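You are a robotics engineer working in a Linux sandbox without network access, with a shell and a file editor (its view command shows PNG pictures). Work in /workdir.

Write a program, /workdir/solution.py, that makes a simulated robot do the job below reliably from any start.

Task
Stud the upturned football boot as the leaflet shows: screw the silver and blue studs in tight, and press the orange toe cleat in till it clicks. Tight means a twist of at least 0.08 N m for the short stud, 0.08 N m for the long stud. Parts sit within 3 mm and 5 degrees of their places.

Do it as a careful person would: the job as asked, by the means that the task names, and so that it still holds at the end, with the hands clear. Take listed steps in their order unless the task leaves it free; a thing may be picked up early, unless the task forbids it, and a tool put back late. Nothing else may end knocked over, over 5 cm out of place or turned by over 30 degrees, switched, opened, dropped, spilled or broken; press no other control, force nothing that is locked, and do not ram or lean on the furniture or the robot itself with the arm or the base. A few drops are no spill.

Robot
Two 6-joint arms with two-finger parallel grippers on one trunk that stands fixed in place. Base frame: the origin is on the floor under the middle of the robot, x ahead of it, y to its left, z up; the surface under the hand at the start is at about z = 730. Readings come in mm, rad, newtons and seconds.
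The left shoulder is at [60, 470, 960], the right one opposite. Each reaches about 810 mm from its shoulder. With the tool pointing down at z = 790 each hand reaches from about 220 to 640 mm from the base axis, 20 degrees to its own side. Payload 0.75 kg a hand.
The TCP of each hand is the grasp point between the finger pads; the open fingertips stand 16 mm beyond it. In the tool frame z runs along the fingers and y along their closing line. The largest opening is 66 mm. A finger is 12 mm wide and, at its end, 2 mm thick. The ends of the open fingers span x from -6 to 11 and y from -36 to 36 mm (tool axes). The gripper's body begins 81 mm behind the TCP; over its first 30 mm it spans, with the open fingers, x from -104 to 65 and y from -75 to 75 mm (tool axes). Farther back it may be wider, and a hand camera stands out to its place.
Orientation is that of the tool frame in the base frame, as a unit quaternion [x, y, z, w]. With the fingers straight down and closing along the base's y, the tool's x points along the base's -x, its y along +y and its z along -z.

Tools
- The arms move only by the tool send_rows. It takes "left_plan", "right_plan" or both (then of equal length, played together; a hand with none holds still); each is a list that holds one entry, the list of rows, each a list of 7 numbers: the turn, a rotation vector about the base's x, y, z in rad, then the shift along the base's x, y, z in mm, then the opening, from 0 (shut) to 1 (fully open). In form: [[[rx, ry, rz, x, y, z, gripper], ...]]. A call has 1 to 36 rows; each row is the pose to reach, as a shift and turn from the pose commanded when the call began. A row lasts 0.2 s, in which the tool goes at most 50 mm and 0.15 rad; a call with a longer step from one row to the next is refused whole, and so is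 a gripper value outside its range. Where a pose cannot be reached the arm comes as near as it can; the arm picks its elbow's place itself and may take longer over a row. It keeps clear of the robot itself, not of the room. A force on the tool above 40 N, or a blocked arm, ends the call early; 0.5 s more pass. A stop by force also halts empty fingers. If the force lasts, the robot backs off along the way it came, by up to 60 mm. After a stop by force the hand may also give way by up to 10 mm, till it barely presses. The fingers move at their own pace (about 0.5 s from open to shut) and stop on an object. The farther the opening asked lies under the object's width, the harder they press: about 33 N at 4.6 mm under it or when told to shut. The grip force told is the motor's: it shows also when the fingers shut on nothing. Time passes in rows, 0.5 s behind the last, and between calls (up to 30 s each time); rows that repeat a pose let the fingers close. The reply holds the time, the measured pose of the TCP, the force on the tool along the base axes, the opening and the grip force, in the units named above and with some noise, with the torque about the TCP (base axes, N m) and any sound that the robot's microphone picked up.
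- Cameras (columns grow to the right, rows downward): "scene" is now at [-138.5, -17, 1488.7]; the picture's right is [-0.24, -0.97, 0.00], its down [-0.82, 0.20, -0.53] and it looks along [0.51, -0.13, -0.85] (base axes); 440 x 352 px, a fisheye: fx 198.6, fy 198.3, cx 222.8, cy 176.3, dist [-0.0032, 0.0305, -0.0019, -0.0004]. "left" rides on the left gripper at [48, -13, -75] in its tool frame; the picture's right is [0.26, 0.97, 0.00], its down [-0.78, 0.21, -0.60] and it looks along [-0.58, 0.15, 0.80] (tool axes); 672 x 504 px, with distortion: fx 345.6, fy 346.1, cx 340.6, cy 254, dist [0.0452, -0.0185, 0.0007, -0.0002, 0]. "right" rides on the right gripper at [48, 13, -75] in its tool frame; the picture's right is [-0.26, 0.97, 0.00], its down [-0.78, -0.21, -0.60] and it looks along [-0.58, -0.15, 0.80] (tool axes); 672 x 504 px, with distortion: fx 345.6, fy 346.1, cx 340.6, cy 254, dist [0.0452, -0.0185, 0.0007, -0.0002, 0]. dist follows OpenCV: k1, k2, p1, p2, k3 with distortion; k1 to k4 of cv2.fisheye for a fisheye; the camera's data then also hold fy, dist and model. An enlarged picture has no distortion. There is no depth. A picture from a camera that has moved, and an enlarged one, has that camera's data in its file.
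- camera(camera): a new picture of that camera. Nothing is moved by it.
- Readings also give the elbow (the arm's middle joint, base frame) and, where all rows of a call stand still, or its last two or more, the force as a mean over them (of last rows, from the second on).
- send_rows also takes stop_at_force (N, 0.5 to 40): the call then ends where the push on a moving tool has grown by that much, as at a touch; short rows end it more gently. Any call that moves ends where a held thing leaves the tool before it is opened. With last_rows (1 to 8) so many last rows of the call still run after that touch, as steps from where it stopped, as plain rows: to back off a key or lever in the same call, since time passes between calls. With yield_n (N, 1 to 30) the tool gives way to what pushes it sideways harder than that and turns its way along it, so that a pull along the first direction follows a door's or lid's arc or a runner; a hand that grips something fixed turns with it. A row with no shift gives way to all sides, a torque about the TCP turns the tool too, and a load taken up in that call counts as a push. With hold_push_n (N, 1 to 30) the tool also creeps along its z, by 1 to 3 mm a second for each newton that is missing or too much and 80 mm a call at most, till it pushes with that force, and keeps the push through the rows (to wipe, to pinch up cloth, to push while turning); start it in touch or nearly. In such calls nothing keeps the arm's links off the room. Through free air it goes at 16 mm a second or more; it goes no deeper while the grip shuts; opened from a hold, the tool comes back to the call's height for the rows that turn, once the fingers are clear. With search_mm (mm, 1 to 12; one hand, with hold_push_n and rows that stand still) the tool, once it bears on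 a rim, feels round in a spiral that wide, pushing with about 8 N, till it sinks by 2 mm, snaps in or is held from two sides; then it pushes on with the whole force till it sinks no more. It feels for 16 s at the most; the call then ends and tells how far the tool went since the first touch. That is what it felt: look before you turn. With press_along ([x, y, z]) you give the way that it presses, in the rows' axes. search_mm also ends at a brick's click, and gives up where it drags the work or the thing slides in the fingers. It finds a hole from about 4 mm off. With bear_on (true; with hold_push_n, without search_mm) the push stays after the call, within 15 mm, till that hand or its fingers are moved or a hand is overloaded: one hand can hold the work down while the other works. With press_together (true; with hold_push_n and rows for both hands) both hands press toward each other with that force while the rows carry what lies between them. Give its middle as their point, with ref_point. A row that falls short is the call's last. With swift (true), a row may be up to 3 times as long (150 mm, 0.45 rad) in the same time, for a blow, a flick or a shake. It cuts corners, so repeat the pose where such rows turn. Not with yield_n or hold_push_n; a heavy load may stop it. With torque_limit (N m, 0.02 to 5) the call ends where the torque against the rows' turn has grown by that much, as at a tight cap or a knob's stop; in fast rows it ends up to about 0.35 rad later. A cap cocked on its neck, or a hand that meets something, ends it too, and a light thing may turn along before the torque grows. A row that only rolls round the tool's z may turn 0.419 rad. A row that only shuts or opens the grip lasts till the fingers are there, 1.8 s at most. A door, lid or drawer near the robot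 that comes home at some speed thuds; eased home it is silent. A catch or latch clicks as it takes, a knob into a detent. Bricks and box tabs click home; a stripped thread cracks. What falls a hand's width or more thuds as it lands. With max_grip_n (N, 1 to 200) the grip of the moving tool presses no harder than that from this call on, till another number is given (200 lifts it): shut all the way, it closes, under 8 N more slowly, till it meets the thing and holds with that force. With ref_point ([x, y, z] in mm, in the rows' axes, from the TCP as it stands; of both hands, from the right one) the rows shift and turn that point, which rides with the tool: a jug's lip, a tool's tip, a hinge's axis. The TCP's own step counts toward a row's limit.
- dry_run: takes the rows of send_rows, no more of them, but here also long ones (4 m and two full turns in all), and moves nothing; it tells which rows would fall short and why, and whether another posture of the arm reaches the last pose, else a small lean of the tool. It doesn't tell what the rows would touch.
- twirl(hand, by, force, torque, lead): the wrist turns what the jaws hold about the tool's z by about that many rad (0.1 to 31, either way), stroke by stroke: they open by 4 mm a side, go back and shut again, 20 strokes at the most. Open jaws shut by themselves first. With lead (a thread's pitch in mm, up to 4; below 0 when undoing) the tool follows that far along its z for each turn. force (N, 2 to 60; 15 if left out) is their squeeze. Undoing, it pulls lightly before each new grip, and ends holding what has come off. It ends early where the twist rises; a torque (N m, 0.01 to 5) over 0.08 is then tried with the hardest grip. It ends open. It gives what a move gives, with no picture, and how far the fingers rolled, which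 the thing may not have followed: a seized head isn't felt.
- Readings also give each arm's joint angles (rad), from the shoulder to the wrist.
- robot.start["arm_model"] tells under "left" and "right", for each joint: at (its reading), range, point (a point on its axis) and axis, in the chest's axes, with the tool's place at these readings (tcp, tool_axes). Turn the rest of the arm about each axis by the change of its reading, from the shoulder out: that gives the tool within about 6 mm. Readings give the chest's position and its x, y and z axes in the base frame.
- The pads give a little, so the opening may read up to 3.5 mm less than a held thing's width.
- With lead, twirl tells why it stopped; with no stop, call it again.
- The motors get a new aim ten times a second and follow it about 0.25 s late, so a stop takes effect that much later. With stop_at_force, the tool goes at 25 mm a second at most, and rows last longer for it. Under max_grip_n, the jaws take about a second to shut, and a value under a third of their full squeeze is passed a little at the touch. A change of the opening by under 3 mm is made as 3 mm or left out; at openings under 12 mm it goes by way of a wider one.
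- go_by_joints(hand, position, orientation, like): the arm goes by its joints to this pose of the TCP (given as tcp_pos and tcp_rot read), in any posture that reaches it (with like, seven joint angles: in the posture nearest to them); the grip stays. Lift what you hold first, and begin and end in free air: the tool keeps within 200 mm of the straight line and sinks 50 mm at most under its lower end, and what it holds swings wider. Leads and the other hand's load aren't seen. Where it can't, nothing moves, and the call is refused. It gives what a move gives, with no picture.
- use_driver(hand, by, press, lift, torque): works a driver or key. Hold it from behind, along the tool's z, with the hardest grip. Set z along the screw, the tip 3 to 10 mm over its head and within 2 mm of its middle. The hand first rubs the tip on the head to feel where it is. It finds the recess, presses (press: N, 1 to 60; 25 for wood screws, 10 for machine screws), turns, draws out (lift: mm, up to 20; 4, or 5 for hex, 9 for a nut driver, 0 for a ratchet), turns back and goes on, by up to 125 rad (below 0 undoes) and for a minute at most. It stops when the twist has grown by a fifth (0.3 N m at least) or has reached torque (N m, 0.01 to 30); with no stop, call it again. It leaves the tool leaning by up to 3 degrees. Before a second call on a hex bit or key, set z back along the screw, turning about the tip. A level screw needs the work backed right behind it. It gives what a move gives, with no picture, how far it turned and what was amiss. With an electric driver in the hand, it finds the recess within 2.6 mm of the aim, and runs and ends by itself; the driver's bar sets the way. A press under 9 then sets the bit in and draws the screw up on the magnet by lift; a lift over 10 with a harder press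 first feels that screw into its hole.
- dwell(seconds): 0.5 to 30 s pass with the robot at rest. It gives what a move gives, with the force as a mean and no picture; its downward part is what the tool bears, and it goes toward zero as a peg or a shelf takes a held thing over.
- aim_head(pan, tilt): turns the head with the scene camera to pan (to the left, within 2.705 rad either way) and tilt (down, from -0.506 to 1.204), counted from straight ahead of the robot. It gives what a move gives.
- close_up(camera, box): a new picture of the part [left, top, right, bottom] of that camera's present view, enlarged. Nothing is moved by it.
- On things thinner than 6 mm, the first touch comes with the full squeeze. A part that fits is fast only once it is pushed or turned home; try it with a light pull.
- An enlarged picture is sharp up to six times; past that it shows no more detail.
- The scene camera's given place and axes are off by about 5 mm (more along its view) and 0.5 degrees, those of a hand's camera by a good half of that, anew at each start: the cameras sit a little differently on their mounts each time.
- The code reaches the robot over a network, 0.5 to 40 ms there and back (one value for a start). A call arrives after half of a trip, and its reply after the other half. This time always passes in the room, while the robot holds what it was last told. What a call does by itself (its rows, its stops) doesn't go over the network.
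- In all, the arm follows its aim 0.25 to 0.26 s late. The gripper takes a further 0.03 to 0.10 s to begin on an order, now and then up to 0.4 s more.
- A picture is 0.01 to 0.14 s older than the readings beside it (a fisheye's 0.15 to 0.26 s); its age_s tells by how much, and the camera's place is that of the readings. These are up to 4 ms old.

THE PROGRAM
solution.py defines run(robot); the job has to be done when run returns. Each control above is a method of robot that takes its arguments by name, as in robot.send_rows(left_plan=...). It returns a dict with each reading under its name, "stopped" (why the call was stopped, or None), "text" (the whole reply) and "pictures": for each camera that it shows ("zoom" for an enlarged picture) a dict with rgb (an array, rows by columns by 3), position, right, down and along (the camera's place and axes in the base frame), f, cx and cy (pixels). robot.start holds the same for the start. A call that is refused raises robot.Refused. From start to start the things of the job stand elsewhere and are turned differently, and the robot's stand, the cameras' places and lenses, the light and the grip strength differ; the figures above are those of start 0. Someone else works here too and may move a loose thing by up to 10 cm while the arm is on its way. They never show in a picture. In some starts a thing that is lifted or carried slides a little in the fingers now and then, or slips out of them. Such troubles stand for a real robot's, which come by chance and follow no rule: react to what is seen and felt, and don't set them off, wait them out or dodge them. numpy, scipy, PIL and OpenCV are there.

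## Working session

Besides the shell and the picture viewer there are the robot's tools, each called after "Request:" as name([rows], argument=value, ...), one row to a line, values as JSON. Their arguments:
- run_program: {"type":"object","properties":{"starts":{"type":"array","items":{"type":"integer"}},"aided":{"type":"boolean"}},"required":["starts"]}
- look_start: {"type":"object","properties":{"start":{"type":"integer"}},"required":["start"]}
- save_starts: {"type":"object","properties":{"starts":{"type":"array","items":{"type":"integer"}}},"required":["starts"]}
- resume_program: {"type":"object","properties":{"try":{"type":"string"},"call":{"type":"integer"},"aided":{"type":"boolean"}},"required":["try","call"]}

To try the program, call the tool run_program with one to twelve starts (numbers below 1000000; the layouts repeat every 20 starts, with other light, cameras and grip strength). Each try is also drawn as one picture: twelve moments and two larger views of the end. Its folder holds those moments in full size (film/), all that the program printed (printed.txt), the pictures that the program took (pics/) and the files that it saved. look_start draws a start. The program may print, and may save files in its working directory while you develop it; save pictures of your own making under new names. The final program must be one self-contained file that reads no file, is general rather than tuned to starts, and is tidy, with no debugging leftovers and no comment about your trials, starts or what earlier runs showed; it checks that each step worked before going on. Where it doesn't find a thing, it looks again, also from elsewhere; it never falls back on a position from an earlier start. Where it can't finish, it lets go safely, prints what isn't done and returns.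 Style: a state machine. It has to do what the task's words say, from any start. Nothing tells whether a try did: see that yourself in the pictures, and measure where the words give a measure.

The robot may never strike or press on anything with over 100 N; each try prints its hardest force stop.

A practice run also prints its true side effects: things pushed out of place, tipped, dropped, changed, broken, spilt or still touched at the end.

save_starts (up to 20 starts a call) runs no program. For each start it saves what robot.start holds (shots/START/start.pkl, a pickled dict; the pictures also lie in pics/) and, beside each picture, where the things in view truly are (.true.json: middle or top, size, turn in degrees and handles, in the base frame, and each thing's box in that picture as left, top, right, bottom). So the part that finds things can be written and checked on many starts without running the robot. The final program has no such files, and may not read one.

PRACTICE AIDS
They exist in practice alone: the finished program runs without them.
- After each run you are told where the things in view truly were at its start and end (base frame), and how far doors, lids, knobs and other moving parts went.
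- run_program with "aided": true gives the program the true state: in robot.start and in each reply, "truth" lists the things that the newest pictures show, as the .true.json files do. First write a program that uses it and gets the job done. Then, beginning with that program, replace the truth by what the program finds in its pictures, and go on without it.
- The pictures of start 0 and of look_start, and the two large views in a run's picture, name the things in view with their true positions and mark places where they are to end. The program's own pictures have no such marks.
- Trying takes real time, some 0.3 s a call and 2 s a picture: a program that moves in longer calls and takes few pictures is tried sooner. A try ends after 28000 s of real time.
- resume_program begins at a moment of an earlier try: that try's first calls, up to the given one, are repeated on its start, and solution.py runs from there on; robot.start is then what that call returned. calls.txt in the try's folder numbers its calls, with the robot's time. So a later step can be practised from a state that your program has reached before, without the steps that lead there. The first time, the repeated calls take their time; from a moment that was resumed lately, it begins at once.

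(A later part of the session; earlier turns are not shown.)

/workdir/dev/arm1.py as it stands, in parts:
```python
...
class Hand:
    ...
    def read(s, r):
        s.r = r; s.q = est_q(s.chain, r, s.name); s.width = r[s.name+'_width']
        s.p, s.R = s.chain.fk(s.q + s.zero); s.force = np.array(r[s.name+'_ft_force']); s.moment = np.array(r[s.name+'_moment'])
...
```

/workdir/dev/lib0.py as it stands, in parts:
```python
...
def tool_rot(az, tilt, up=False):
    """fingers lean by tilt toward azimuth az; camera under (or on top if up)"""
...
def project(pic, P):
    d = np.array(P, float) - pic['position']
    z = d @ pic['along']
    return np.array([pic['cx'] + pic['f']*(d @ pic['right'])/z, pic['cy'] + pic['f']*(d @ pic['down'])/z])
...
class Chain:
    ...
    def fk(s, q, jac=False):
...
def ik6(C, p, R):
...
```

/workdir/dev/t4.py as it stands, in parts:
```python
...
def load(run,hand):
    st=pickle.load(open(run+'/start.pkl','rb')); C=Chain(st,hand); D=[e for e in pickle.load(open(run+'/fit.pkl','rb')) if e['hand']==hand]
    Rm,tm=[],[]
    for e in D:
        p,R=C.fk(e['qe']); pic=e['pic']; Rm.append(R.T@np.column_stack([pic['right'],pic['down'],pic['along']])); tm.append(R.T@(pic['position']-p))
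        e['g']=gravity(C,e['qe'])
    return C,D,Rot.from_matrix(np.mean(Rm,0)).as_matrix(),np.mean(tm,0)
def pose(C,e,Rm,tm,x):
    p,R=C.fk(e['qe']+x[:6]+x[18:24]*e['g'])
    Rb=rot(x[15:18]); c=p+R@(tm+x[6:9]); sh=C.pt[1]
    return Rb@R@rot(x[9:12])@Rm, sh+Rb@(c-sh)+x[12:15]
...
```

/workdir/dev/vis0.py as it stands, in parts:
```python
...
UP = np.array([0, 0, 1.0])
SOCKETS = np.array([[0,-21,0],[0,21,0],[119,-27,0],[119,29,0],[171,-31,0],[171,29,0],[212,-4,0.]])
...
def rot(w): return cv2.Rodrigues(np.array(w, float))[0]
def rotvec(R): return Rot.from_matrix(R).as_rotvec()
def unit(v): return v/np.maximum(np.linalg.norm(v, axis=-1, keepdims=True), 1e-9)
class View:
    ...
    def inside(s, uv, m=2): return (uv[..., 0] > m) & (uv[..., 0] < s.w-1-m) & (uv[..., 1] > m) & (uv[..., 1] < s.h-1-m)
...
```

```bash
cd /workdir; tail -62 runs/012_start0/printed.txt | cut -c1-230
```

```text
b0 short score 0.49 good 0.72 [534.12  -1.7  883.01] yaw -15.1 lean [-0.1 -0.1] sd [0.21 0.05 0.09]
b0 boss score 0.17 good 0.12 [534.63  -2.83 861.15] yaw 0.0 lean [ 0. -0.] sd [0.71 0.16 0.45]
S-B [-0.51  1.13 21.86] t [ 9.45  0.15 17.12]
b1 short score 0.51 good 0.67 [534.49  -2.34 872.71] yaw -15.3 lean [ 0.2 -0.2] sd [0.2  0.05 0.09]
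b1 boss score 0.57 good 0.84 [534.    -1.63 857.57] yaw 0.0 lean [-0.1 -0. ] sd [0.28 0.04 0.18]
S-B [ 0.48 -0.71 15.13] t [ 9.44  0.13 17.14]
b2 short score 0.53 good 0.72 [533.54  -1.12 865.1 ] yaw -15.3 lean [ 0.1 -0.1] sd [0.2  0.05 0.08]
b2 boss score 0.81 good 0.84 [533.87  -1.41 858.09] yaw 0.0 lean [ 0.1 -0.1] sd [0.24 0.04 0.14]
S-B [-0.34  0.29  7.01] t [ 9.84  0.11 16.91]
open t29.6 K [535.2  -3.  862.4] e [ -1  22   3  11   5 -12] f [-2  2  0] mz 0.06 w 29.8 0.0
d0 short score 0.62 good 0.74 [533.54  -1.42 863.94] yaw -15.3 lean [-0.1 -0.1] sd [0.2  0.04 0.08]
0 t36 a -15 e0 [ 0.5  1.1 -1.7] e1 [ 0.7 -0.3 -0.3] n 1 e2 [-0.5 -0.2  0.4] w 14.8 14.8 14.8 m 0.12 0.02 0.06 f [-9.6  7.  -0.5] az -75.3 S-B [-0.01  0.23  5.66] yaw -75.3 lean [-0.1 -0.1] 0.80
1 t43 a -15 e0 [-0.4 -0.5 -0.7] e1 [-0.4 -0.5 -0.7] n 0 e2 [-0.3 -0.2  0.3] w 14.8 14.8 14.8 m -0.13 0.05 0.02 f [-10.7   6.9   0.1] az -75.0 S-B [-0.2  -0.04  5.23] yaw -74.4 lean [-0.1 -0.1] 0.79
2 t53 a -14 e0 [ 0.8  0.4 -1.4] e1 [-0.1 -0.8 -0.8] n 4 e2 [-0.2  0.   0.3] w 14.8 14.8 14.8 m -0.02 0.0 0.09 f [-10.1   6.2   0. ] az -75.1 S-B [-0.07  0.05  5.04] yaw -75.2 lean [-0.  -0.1] 0.81
3 t60 a -15 e0 [-0.8 -0.7  2.8] e1 [-0.4 -0.6 -0.6] n 1 e2 [ 0.1 -0.   0.1] w 14.8 14.8 14.8 m 0.02 0.0 0.08 f [-9.6  6.9  0.3] az -74.8 S-B [-0.26  0.37  4.98] yaw -74.8 lean [-0.  -0.1] 0.80
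4 t67 a -15 e0 [-0.9 -0.5  0. ] e1 [-0.9 -0.5  0. ] n 0 e2 [0.5 0.1 0. ] w 14.8 14.8 14.8 m -0.11 0.03 0.03 f [-9.9  8.1  0.9] az -75.0 S-B [-0.21  0.1   4.89] yaw -75.5 lean [ 0. -0.] 0.84
5 t74 a -16 e0 [-1.  -0.1 -0.6] e1 [-1.  -0.1 -0.6] n 0 e2 [ 0.5 -0.2  0.2] w 14.8 14.8 14.8 m -0.08 0.01 0.02 f [-12.6   9.4   1.8] az -75.0 S-B [-0.08  0.29  4.85] yaw -75.8 lean [-0.1 -0.1] 0.84
6 t84 a -16 e0 [-0.7  0.4 -4.3] e1 [-0.2  0.8 -1.1] n 4 e2 [0.6 0.1 0.1] w 14.8 14.8 14.8 m 0.08 0.02 0.07 f [-13.    9.9   2.9] az -75.4 S-B [-0.14  0.25  4.58] yaw -76.1 lean [ 0.  -0.1] 0.83
7 t96 a -16 e0 [-1.7  0.2 -5.2] e1 [ 0.2 -0.8  0.5] n 6 e2 [-0.   0.2  0.5] w 14.8 14.8 14.8 m -0.06 0.01 0.1 f [-11.1   7.8   1.9] az -75.3 S-B [-0.13  0.34  4.35] yaw -75.2 lean [-0. -0.] 0.81
8 t104 a -15 e0 [-1.4  0.2 -2.8] e1 [ 0.3 -1.  -0.7] n 1 e2 [-0.2 -0.6  0.1] w 14.8 14.8 14.8 m -0.05 0.01 0.05 f [-13.1  11.4   2.5] az -75.1 S-B [-0.14  0.36  4.16] yaw -75.2 lean [ 0. -0.] 0.82
9 t113 a -15 e0 [-0.3 -0.3 -1.7] e1 [-0.2  0.5 -0.4] n 4 e2 [ 0.8  0.1 -0.1] w 14.8 14.8 14.8 m 0.09 0.02 0.07 f [-13.1  10.6   3.6] az -75.2 S-B [-0.39  0.11  4.04] yaw -75.4 lean [-0.1 -0.1] 0.82
10 t123 a -15 e0 [-1.4 -0.8 -1.6] e1 [-0.9  0.   0.8] n 3 e2 [1.  0.3 0.1] w 14.8 14.8 14.6 m -0.04 0.01 0.04 f [-11.3   9.8   2.1] az -74.9 S-B [-0.21  0.15  3.88] yaw -75.1 lean [-0.1 -0.1] 0.86
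11 t130 a -15 e0 [ 0.8 -0.3 -1.6] e1 [ 0.1 -0.2  1.1] n 1 e2 [ 0.4 -0.   0.2] w 14.6 14.6 14.6 m 0.05 0.02 0.07 f [-11.1   8.9  -0.2] az -75.0 S-B [-0.14  0.25  3.49] yaw -74.9 lean [-0.  -0.1] 0.82
12 t137 a -15 e0 [-0.5  0.2  0.4] e1 [-0.5  0.2  0.4] n 0 e2 [ 0.6 -0.1  0. ] w 14.8 14.8 14.8 m -0.12 0.03 0.1 f [-13.5  11.6   2.3] az -75.2 S-B [-0.12  0.16  3.57] yaw -76.1 lean [-0.1 -0.1] 0.80
13 t147 a -16 e0 [-0.3  1.3 -3.1] e1 [-0.1 -0.1  0.8] n 3 e2 [ 0.4 -0.1  0.2] w 14.8 14.8 14.8 m 0.01 0.0 0.07 f [-12.2   9.    0.5] az -75.1 S-B [-0.04  0.15  3.29] yaw -75.3 lean [-0.1 -0.1] 0.81
14 t154 a -15 e0 [-0.  -0.8  0.8] e1 [-0.  -0.8  0.8] n 0 e2 [-0.4 -0.5 -0.1] w 14.8 14.8 14.8 m -0.12 -0.05 0.11 f [-7.9  5.7  0.6] az -75.3 S-B [-0.36  0.    3.  ] yaw -75.0 lean [-0.1 -0.1] 0.80
15 t161 a -15 e0 [ 0.4 -0.8  0.7] e1 [ 0.4 -0.8  0.7] n 0 e2 [-0.8 -0.2  0.2] w 14.8 14.8 14.8 m -0.13 0.0 0.05 f [-8.6  5.9 -0.7] az -75.0 S-B [-0.32 -0.05  2.87] yaw -75.1 lean [-0.1 -0.1] 0.81
16 t168 a -15 e0 [0.9 0.7 0.9] e1 [0.9 0.7 0.9] n 0 e2 [-0.6 -0.3  0. ] w 14.8 14.8 14.8 m -0.11 0.0 0.06 f [-12.3   9.    1.8] az -75.2 S-B [-0.01  0.41  2.68] yaw -75.1 lean [ 0. -0.] 0.81
17 t176 a -15 e0 [ 0.1  0.3 -0.1] e1 [ 0.1  0.3 -0.1] n 0 e2 [0.2 0.1 0.1] w 14.8 14.8 14.8 m -0.1 -0.01 0.12 f [-10.1   8.   -0.2] az -75.2 S-B [-0.12  0.36  2.65] yaw -76.1 lean [-0.1 -0. ] 0.82
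18 t189 a -16 e0 [-1.4 -0.3 -1.1] e1 [-0.7 -0.  -0.2] n 7 e2 [0.8 0.4 0.7] w 14.6 14.6 14.6 m -0.02 0.01 0.04 f [-9.8  6.9  0.5] az -75.0 S-B [-0.03  0.02  2.63] yaw -75.2 lean [-0.1 -0. ] 0.81
19 t197 a -15 e0 [-1.3  0.5  0.2] e1 [-0.9  0.6 -0.6] n 2 e2 [0.8 0.7 0.1] w 14.8 14.8 14.8 m -0.04 0.04 0.05 f [-10.6   7.4   1.2] az -75.2 S-B [-0.25  0.37  2.23] yaw -74.2 lean [-0.1 -0.1] 0.78
20 t205 a -14 e0 [-0.   0.3  0.2] e1 [-0.   0.3  0.2] n 0 e2 [0.7 0.4 0. ] w 14.8 14.8 14.8 m -0.06 0.03 0.05 f [-10.9   7.3   0.7] az -75.0 S-B [-0.11  0.63  2.13] yaw -75.2 lean [-0.  -0.1] 0.79
21 t212 a -15 e0 [-0.3 -0.3 -0.2] e1 [-0.3 -0.3 -0.2] n 0 e2 [ 0.2  0.1 -0. ] w 14.8 14.8 14.8 m -0.1 0.01 0.05 f [-12.   10.    0.8] az -75.3 S-B [0.11 0.46 2.08] yaw -75.3 lean [-0.  -0.1] 0.82
22 t225 a -15 e0 [ 1.4 -0.7 -0.2] e1 [0.6 0.4 1.7] n 7 e2 [ 0.1 -0.3  0.3] w 14.8 14.8 14.8 m 0.08 0.03 0.08 f [-11.6   8.7  -0.8] az -75.2 S-B [0.01 0.25 1.97] yaw -75.6 lean [-0.1 -0. ] 0.82
23 t232 a -16 e0 [-0.4 -0.6  2.8] e1 [1.2 0.3 0.5] n 1 e2 [-0.8 -1.2  0.2] w 14.8 14.8 14.8 m -0.09 0.02 0.06 f [-10.9   7.9   1.4] az -75.3 S-B [-0.24  0.3   1.69] yaw -75.0 lean [-0.1 -0.1] 0.81
24 t239 a -15 e0 [ 0.1 -0.5  0.3] e1 [ 0.1 -0.5  0.3] n 0 e2 [-0.1 -0.1  0.1] w 14.8 14.8 14.8 m -0.09 0.03 0.09 f [-14.7  12.    2.3] az -75.3 S-B [-0.11  0.26  1.61] yaw -75.8 lean [-0.1 -0.1] 0.80
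25 t247 a -16 e0 [-0.3 -2.5  0.8] e1 [ 0.4  0.6 -0.6] n 1 e2 [ 0.1 -0.5 -0.3] w 14.8 14.8 14.8 m 0.04 0.02 0.08 f [-9.   6.1  0.4] az -75.0 S-B [-0.19  0.05  1.32] yaw -74.2 lean [-0.1 -0.1] 0.80
26 t254 a -14 e0 [-0.6 -0.4 -0. ] e1 [-0.6 -0.4 -0. ] n 0 e2 [ 0.3  0.2 -0.2] w 14.8 14.8 14.8 m -0.11 0.03 0.1 f [-10.    8.6   0.3] az -75.0 S-B [-0.11  0.21  1.  ] yaw -74.9 lean [-0.  -0.1] 0.79
27 t262 a -15 e0 [-0.6 -1.5 -2.2] e1 [-0.4 -0.5  0.1] n 2 e2 [ 0.5  0.1 -0. ] w 14.8 14.8 14.8 m -0.08 0.03 0.07 f [-14.   11.5   1. ] az -75.2 S-B [-0.19  0.27  0.8 ] yaw -75.0 lean [-0.1 -0.1] 0.79
28 t269 a -15 e0 [-0.1 -0.4  0.8] e1 [-0.1 -0.4  0.8] n 0 e2 [-0.1 -0.5  0.4] w 14.8 14.8 14.8 m -0.06 -0.01 0.04 f [-13.6  11.4   1.7] az -75.3 S-B [-0.2   0.17  0.97] yaw -75.2 lean [-0.2 -0.1] 0.79
29 t276 a -15 e0 [-0.1 -0.7  0.9] e1 [-0.1 -0.7  0.9] n 0 e2 [-0.5 -0.8  0.1] w 14.8 14.8 14.8 m -0.13 0.02 0.04 f [-11.3   7.7   0. ] az -75.3 S-B [-0.25  0.22  0.54] yaw -75.1 lean [-0.1 -0.1] 0.79
30 t283 a -15 e0 [ 0.  -0.4  0.6] e1 [ 0.  -0.4  0.6] n 0 e2 [-0.1  0.3  0.2] w 14.8 14.8 15.4 m -0.11 0.04 0.43 f [-10.6   7.    0.5] az -74.1 S-B [-0.15  0.49  0.4 ] yaw -66.0 lean [ 0.1 -0.1] 0.87
31 t291 a -6 e0 [ 0.3 -0.3  0.3] e1 [ 0.3 -0.3  0.3] n 0 e2 [-0.8  0.3  0.6] w 14.8 16.6 15.6 m 0.05 0.08 0.4 f [-11.3   8.1   0.7] az -74.4 S-B [-0.27 -0.06  0.46] yaw -66.0 lean [-0.  -0.1] 0.86
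32 t298 a -6 e0 [-0.  -0.1 -0. ] e1 [-0.  -0.1 -0. ] n 0 e2 [-0.  -1.2  0.2] w 14.8 16.6 15.6 m -0.24 0.03 0.42 f [-12.5   9.1   1.4] az -74.5 S-B [-0.26  0.27  0.56] yaw -65.9 lean [ 0.  -0.1] 0.89
33 t310 a -6 e0 [ 0.   1.3 -1.8] e1 [-1.1 -0.4 -0.3] n 4 e2 [0.3 1.2 0.6] w 14.8 16.6 15.4 m -0.14 0.06 0.44 f [-11.5   9.5   0.5] az -74.0 S-B [-0.1   0.18  0.41] yaw -66.0 lean [ 0.  -0.1] 0.81
34 t318 a -6 e0 [0.2 0.  1.9] e1 [ 0.   0.1 -0.9] n 1 e2 [-0.4 -0.7  0.9] w 14.8 16.6 15.6 m -0.17 0.02 0.36 f [-9.8  6.4  0.6] az -74.4 S-B [-0.13  0.21  0.39] yaw -66.0 lean [-0.  -0.1] 0.86
   !! ['stopped in row 3 (left hand): the held thing left the tool; the commanded pose is now the measured one']
Traceback (most recent call last):
  File "solution.py", line 423, in run
    H.follow(arc(H, P, -45, -75, tilt), learn=False); w2 = H.width; e2 = H.point(CORNER) - P; m2 = H.moment[2]; f = H.force; az = az_of(H)
    ~~~~~~~~^^^^^^^^^^^^^^^^^^^^^^^^^^^^^^^^^^^^^^^^
  File "solution.py", line 330, in follow
    s.send(aims, grip, **k)
    ~~~~~~^^^^^^^^^^^^^^^^^
  File "solution.py", line 321, in send
    assert not s.r['stopped'] and not any('reach' in n for n in notes)
           ^^^^^^^^^^^^^^^^^^^^^^^^^^^^^^^^^^^^^^^^^^^^^^^^^^^^^^^^^^^
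AssertionError
```

```bash
cd /workdir; cat dev/t4.py | head -40; cat > dev/t11.py <<'EOF'
exec(open('dev/lib0.py').read()); exec(open('dev/vis0.py').read())
for s in range(4):
    run=f'runs/008_start{s}'; st=pickle.load(open(run+'/start.pkl','rb')); L=pickle.load(open(run+'/log.pkl','rb'))
    for hand in ('left','right'):
        C=Chain(st,hand); D=[e for e in L if e['hand']==hand]; rows=[]
        for a,b in zip(D,D[1:]):
            q=b['qe']; p,R,J=C.fk(q,True); e=(q-b['qc'])*1e3
            if np.abs(e).max()>90: continue
            W=p-200*R[:,2]; d=W-C.pt[1]; h=unit(d*[1,1,0]); 
            E=C.pt[2]
            for k in (1,0): E=C.pt[k]+rot(C.ax[k]*(q[k]-C.q0[k]))@(E-C.pt[k])
            rows.append(np.r_[e,q-a['qe'],(E-C.pt[1])@h,d@h,(p-C.pt[1])@h])
        M=np.array(rows); out=[]
        for j in range(6):
            for sg in (1,-1):
                m=M[:,6+j]*sg>0.04
                out.append('%5.1f(%.1f)'%(M[m,j].mean(),M[m,j].std()) if m.sum() else '-')
        print(s,hand[0],*out)
        if s==0 and hand=='left': print(M[:,[1,7,2,8,12,13,14]].round(2))
EOF
python dev/t11.py
```

```text
import sys
exec(open('dev/lib0.py').read()); exec(open('dev/vis0.py').read())
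from scipy.optimize import least_squares
def gravity(C,q):
    p,R,J=C.fk(q,True); z=R[:,2]; w=p-200*z
    E=C.pt[2]
    for k in (1,0): E=C.pt[k]+rot(C.ax[k]*(q[k]-C.q0[k]))@(E-C.pt[k])
    sh=C.pt[1]; ms=[(1,(sh+E)/2+0.3*(E-sh),0.8),(2,(E+w)/2,0.9),(4,w+90*z-10*R[:,0],0.9)]
    piv=[sh,sh,E,w,w,w]
    return np.array([sum(m*J[3:,j]@np.cross(c-piv[j],-UP)*0.00981 for k,c,m in ms if k>=j) for j in range(6)])
def load(run,hand):
    st=pickle.load(open(run+'/start.pkl','rb')); C=Chain(st,hand); D=[e for e in pickle.load(open(run+'/fit.pkl','rb')) if e['hand']==hand]
    Rm,tm=[],[]
    for e in D:
        p,R=C.fk(e['qe']); pic=e['pic']; Rm.append(R.T@np.column_stack([pic['right'],pic['down'],pic['along']])); tm.append(R.T@(pic['position']-p))
        e['g']=gravity(C,e['qe'])
    return C,D,Rot.from_matrix(np.mean(Rm,0)).as_matrix(),np.mean(tm,0)
def pose(C,e,Rm,tm,x):
    p,R=C.fk(e['qe']+x[:6]+x[18:24]*e['g'])
    Rb=rot(x[15:18]); c=p+R@(tm+x[6:9]); sh=C.pt[1]
    return Rb@R@rot(x[9:12])@Rm, sh+Rb@(c-sh)+x[12:15]
if __name__=='__main__':
  for name,sig in [('joints+mount+shift',[.05]*6+[3]*3+[.006]*3+[10]*3+[1e-6]*3+[1e-7]*6),('+base rot',[.05]*6+[3]*3+[.006]*3+[10]*3+[.03]*3+[1e-7]*6),('+grav',[.05]*6+[3]*3+[.006]*3+[10]*3+[1e-6]*3+[.02]*6)]:
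    print(name); sig=np.array(sig)
    for run in sys.argv[1:]:
        for hand in ('left','right'):
            C,D,Rm,tm=load(run,hand)
            def errs(x):
                out=[]
                for e in D:
                    R,c=pose(C,e,Rm,tm,x); w=rotvec(R@e['Rc'].T); out.append(np.r_[c-e['c']+np.cross(w,np.array([562,10,855])-c),w])
                return np.array(out)
            s=least_squares(lambda y: np.r_[(errs(y*sig)/[.5,.5,.5,.003,.003,.003]).ravel(),y],np.zeros(24),loss='soft_l1'); x=s.x*sig; E=errs(x)
            print(run[-1],hand[0],len(D),'rms %.2f mm %.2f deg'%(np.sqrt((E[:,:3]**2).sum(1).mean()),np.degrees(np.sqrt((E[:,3:]**2).sum(1).mean()))),'dq',np.degrees(x[:6]).round(1),'mnt',x[6:9].round(1),np.degrees(x[9:12]).round(1),'sh',x[12:15].round(1),np.degrees(x[15:18]).round(1) if name[1]=='b' else '',(x[18:]*1e3).round(0) if name[1]=='g' else '')
0 l  -1.9(1.2)   3.0(1.7)   7.7(6.1)  39.7(12.4)   6.4(8.4)  17.3(14.6)  -5.6(4.7)   4.0(5.5)  -4.8(6.4)   1.2(6.7)  -4.2(6.8)   6.4(5.8)
[[  8.33   0.34  14.87  -0.13 214.   489.4  627.92]
 [  5.87   0.22  24.62  -0.38 255.77 546.63 670.32]
 [ 48.01  -0.17  -0.45   0.18 222.89 513.42 597.56]
 [ 48.38  -0.01   8.84  -0.05 219.77 514.34 594.4 ]
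 [ 13.57   0.13   5.16  -0.28 246.21 545.87 638.46]
 [  8.71  -0.    -0.85   0.04 246.04 545.11 610.17]
 [ 50.33  -0.12  -6.03   0.18 223.17 520.16 551.53]
 [  7.94   0.02  -0.95   0.11 227.12 516.44 619.01]
 [ 38.    -0.08  14.6    0.11 210.28 496.84 576.07]
 [  5.15   0.1   14.79  -0.03 231.18 511.21 569.95]
 [ 47.22  -0.07   8.87   0.15 215.57 486.21 610.73]
 [ 46.49  -0.09   2.5    0.11 194.09 462.59 586.19]
 [ 43.54  -0.05  18.22  -0.14 181.96 470.51 554.73]
 [ 18.7    0.39  -8.66  -0.86 261.85 556.14 614.07]
 [  1.98  -0.2   25.45   0.4  224.38 524.24 565.36]
 [  4.43   0.17  19.48  -0.   256.87 552.25 627.08]
 [ 41.22  -0.1   12.98   0.05 239.47 537.1  586.56]
 [ 11.4    0.28   8.49  -0.46 282.99 582.32 665.58]
 [ 48.49  -0.28   2.4    0.81 240.43 506.41 647.11]
 [ 33.97  -0.01  16.7   -0.1  238.2  517.9  596.49]
 [  6.17   0.06  16.74  -0.14 250.09 537.21 612.58]
 [ 35.    -0.06  43.56  -0.08 238.89 535.44 565.17]
 [ -4.16   0.24  42.26  -0.46 277.8  576.95 606.3 ]
 [ 40.3   -0.54   3.24   1.04 172.68 444.99 541.06]
 [ 36.15  -0.12   8.14   0.1  140.96 416.22 525.72]]
0 r  -3.0(1.8)   2.0(2.7)   9.8(10.8)  45.6(5.7)  -1.3(7.7)   5.3(19.5)  -3.3(4.4)   2.4(5.8)  -0.2(5.6)   6.6(5.5)  -2.9(6.4)   4.1(7.6)
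1 l  -1.5(0.8)   2.3(1.3)   5.5(3.8)  43.4(11.8)   2.6(6.8)  15.9(6.5)  -5.0(3.8)   2.0(6.8)  -5.3(5.4)   3.8(3.3)  -1.6(5.3)   3.8(4.1)
1 r  -2.0(0.8)   1.2(1.1)   2.3(4.1)  48.3(5.3)   0.5(4.1)  19.0(8.8)  -3.8(3.1)   5.1(4.4)  -4.9(3.7)   3.3(6.1)  -4.8(4.2)   2.2(2.8)
2 l  -1.9(1.0)   3.0(1.4)   7.1(3.6)  44.4(14.7)   1.5(9.5)  14.6(5.6)  -5.8(4.2)   1.5(5.9)  -3.9(5.1)   1.6(5.0)  -1.4(5.6)   4.5(4.9)
2 r  -3.7(1.7)   2.6(1.7)   3.7(6.0)  45.1(5.9)  -0.4(4.0)  22.2(14.3)  -1.6(2.7)   3.9(5.1)  -2.8(6.3)   3.4(7.8)  -5.6(3.2)   1.5(4.2)
3 l  -8.4(12.6)   2.1(1.4)   8.8(4.0)  42.2(12.7)   0.9(5.7)  17.1(14.7)  -3.2(4.4)  -0.2(3.0)  -9.4(14.3)   9.5(4.8)  -3.6(3.3)   2.2(3.1)
3 r  -2.3(2.7)   3.9(1.8)   8.2(5.4)  50.5(6.0)  -6.1(4.5)  10.3(10.3)  -2.9(4.7)   3.1(9.2)  -2.5(5.3)   5.3(10.3)  -5.0(6.9)   5.5(5.5)
```

```bash
cd /workdir; cat > dev/t12.py <<'EOF'
exec(open('dev/t4.py').read().split("if __name__")[0])
sig=np.array([.05]*6+[3]*3+[.006]*3+[10]*3+[1e-6]*3+[1e-7]*6); K=np.array([8.5,0,15.8]); rng=np.random.default_rng(0)
def fit(C,D,Rm,tm):
    def errs(x):
        out=[]
        for e in D:
            R,c=pose(C,e,Rm,tm,x); w=rotvec(R@e['Rc'].T); out.append(np.r_[c-e['c']+np.cross(w,np.array([562,10,855])-c),w])
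        return np.array(out)
    s=least_squares(lambda y: np.r_[(errs(np.r_[y,np.zeros(9)]*sig)/[.3,.3,.3,.0015,.0015,.0015]).ravel(),y],np.zeros(15),loss='soft_l1'); x=np.r_[s.x,np.zeros(9)]*sig
    Kc=(rot(x[9:12])@Rm).T@(K-tm-x[6:9])
    return x,Kc,errs(x)
for run in ('runs/008_start0','runs/008_start1'):
    for hand in ('left','right'):
        C,D,Rm,tm=load(run,hand); x,Kc,E=fit(C,D,Rm,tm); print(run,hand,len(D),'Kc',Kc,'mount',x[6:9],'resid',E.std(0)*[1,1,1,1e3,1e3,1e3])
        for n in (6,10):
            d=[(rot(x[9:12])@Rm)@(fit(C,[D[i] for i in rng.choice(len(D),n,replace=False)],Rm,tm)[1]-Kc) for _ in range(5)]
            print('   ',n,np.sqrt(np.mean(np.square(d),0)))
EOF
time python dev/t12.py
```

```text
runs/008_start0 left 22 Kc [  2.53 -19.86  95.34] mount [-1.05  0.17  2.63] resid [0.15 0.13 0.23 1.03 1.01 0.94]
    6 [0.3  0.18 0.36]
    10 [0.36 0.13 0.32]
runs/008_start0 right 24 Kc [ -3.25 -20.61 100.95] mount [ 1.45  1.7  -2.27] resid [0.25 0.22 0.26 0.86 1.14 0.83]
    6 [0.56 0.45 0.74]
    10 [0.2  0.19 0.22]
runs/008_start1 left 16 Kc [  1.51 -19.64  95.27] mount [0.08 1.36 2.84] resid [0.15 0.31 0.35 0.77 1.23 0.96]
    6 [0.59 0.26 0.66]
    10 [0.19 0.24 0.14]
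runs/008_start1 right 20 Kc [ -4.11 -24.63  94.56] mount [-6.54 -0.12 -0.81] resid [0.3  0.38 0.34 1.49 1.46 1.24]
    6 [0.71 0.38 0.93]
    10 [0.61 0.34 0.39]
real	0m23.202s
user	0m20.845s
sys	0m0.118s
```

```bash
cd /workdir; cat > dev/t13.py <<'EOF'
exec(open('dev/lib0.py').read()); exec(open('dev/vis0.py').read())
import itertools
st=pickle.load(open('shots/0/start.pkl','rb')); K=np.array([8.5,0,15.8])
S=np.c_[557+SOCKETS[:,1],119-SOCKETS[:,0],858+SOCKETS[:,2]]; mid=S.mean(0); print(mid)
sig=np.array([.05]*6+[3]*3+[.006]*3+[10]*3)
cands={}
for hand,s in (('left',1),('right',-1)):
    C=Chain(st,hand); v=View(st['pictures'][hand]); p0=np.array(st[hand+'_tcp_pos']); R0=Rot.from_quat(st[hand+'_tcp_rot']).as_matrix()
    Rm,tm=R0.T@v.R,R0.T@(v.c-p0); az0=math.degrees(math.atan2(mid[1]-C.pt[1][1],mid[0]-C.pt[1][0]))
    def cam(q,x):
        p,R=C.fk(q+x[:6]); return p+R@(tm+x[6:9])+x[12:15], R@rot(x[9:12])@Rm
    for key in itertools.product((-45,-30,0,30,45,60),(0,15,30,45),(-40,0,40),(170,220,280)):
        rel,tilt,roll,d=key
        R=tool_rot(az0+s*rel,tilt)@rot(UP*math.radians(s*roll)); p=mid-d*(R@Rm@unit(np.array([0,-0.25,1])))-R@tm
        q=ik6(C,p,R)
        if q is None or q[2]<0.6 or q[4]<0.35 or abs(q[3])>1.6 or abs(q[5])>2.5 or q[4]>1.9 or p[2]<915 or (p+R@tm)[2]<930: continue
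        v.c,v.R=cam(q,np.zeros(15)); uv=v.project(S)
        fing=(uv[:,1]>215)&(np.abs(uv[:,0]-341)>90)
        if (v.inside(uv,25)&~fing).sum()<6: continue
        J=[]
        for e in np.eye(15):
            c,Rc=cam(q,e*sig*1e-3); w=rotvec(Rc@v.R.T); J.append(np.r_[c-v.c+np.cross(w,mid-c),w]/1e-3/np.array([.25]*3+[.0012]*3))
        J=np.array(J).T; cands.setdefault(key,[]).append((J.T@J,q,p))
cands={k:c for k,c in cands.items() if len(c)==2}; print(len(cands))
def cost(keys):
    t=0
    for i in (0,1):
        P=np.linalg.inv(np.eye(15)+sum(cands[k][i][0] for k in keys))*np.outer(sig,sig); t+=np.trace(P[6:9,6:9])+1e4*np.trace(P[9:12,9:12])+1e4*np.trace(P[1:6,1:6])*0.3
    return np.sqrt(t/2)
keys=[]
for n in range(9): keys.append(min((k for k in cands if k not in keys),key=lambda k:cost(keys+[k]))); print(n+1,cost(keys))
for it in range(2):
    for i in range(len(keys)): o=keys[:i]+keys[i+1:]; keys[i]=min((k for k in cands if k not in o),key=lambda k:cost(o+[k]))
print(cost(keys))
for k in sorted(keys): print(k,cands[k][0][1],cands[k][0][2],cands[k][1][2])
EOF
time python dev/t13.py
```

```text
[556.43   5.86 858.  ]
39
1 5.9937816174150464
2 3.510179616984562
3 1.3743900821515613
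4 1.0890157866383052
5 0.9538034397568509
6 0.9128446593735432
7 0.8859044055973194
8 0.8661733095123438
9 0.8520227097646096
0.8476021034642773
(-45, 30, -40, 220) [ 0.55  0.72  0.9   0.45  1.25 -0.37] [525.39  85.55 958.66] [526.47 -74.49 959.58]
(-45, 45, 40, 220) [ 0.4   0.77  1.02  0.8   1.11 -2.12] [566.99 118.58 926.02] [ 568.17 -107.3   926.77]
(-30, 30, -40, 170) [ 0.64  0.77  0.93  0.35  1.04 -0.06] [530.45  48.16 924.26] [530.9  -36.96 925.18]
(-30, 45, -40, 280) [ 0.49  0.29  1.71  0.85  0.72 -0.63] [466.76 138.02 964.07] [ 468.48 -128.02  964.87]
(-30, 45, 40, 280) [ 0.36  0.44  1.52  0.85  0.84 -2.09] [531.13 171.98 950.31] [ 532.94 -161.01  951.18]
(30, 45, -40, 280) [ 1.15  0.51  1.35 -0.79  0.91  2.  ] [397.14  -5.72 964.07] [396.51  15.09 964.87]
(30, 45, 40, 280) [ 1.07  0.33  1.7  -0.89  0.75  0.71] [399.92  67.   950.31] [400.17 -57.24 951.18]
(45, 45, -40, 280) [ 1.2   0.82  0.8  -0.76  1.3   2.06] [405.56 -46.55 964.07] [404.35  56.16 964.87]
(60, 45, 40, 280) [ 1.22  0.86  0.78 -0.79  1.49  0.88] [390.31 -19.44 950.31] [389.56  29.34 951.18]
real	0m1.336s
user	0m1.133s
sys	0m0.072s
```

```bash
cd /workdir; sed -i 's/itertools.product((-45,-30,0,30,45,60),(0,15,30,45),(-40,0,40),(170,220,280))/itertools.product((-60,-45,-30,0,30,45,60),(5,15,25,35),(-40,-20,0,20,40),(160,190,220,250))/' dev/t13.py; python dev/t13.py
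```

```text
[556.43   5.86 858.  ]
65
1 6.013812438217008
2 3.3212746833499036
3 1.2936563186317227
4 1.0936214546245333
5 0.9984861241816493
6 0.9575058655825975
7 0.9329797223353952
8 0.9135960460889859
9 0.8972611582499911
0.8941851691990951
(-45, 35, -40, 190) [ 0.54  0.77  0.92  0.56  1.15 -0.46] [535.3   73.02 932.39] [536.15 -61.88 933.29]
(-45, 35, -40, 220) [ 0.52  0.67  1.04  0.57  1.15 -0.49] [525.11  94.02 951.24] [526.29 -83.03 952.13]
(-45, 35, 40, 250) [ 0.42  0.79  0.79  0.56  1.31 -1.9 ] [571.53 129.7  961.14] [ 572.89 -118.17  962.03]
(-30, 35, -40, 250) [ 0.58  0.44  1.38  0.49  0.9  -0.22] [488.08 100.54 970.09] [489.31 -90.09 970.98]
(0, 35, -20, 250) [ 0.81  0.36  1.53 -0.06  0.65  0.44] [450.78  68.25 963.58] [451.37 -58.15 964.49]
(30, 35, 40, 250) [ 0.97  0.46  1.38 -0.52  0.9   0.28] [440.72  52.49 961.14] [440.89 -42.15 962.03]
(45, 25, 40, 250) [ 0.97  0.74  0.75 -0.37  1.41  0.32] [452.36  21.62 980.98] [452.34 -11.03 981.92]
(45, 35, 0, 190) [ 1.    0.87  0.76 -0.55  1.22  1.15] [481.38  -2.82 927.16] [480.93  13.76 928.04]
(45, 35, 20, 190) [ 0.99  0.83  0.84 -0.56  1.19  0.81] [480.48   5.06 926.72] [480.07   5.94 927.55]
```

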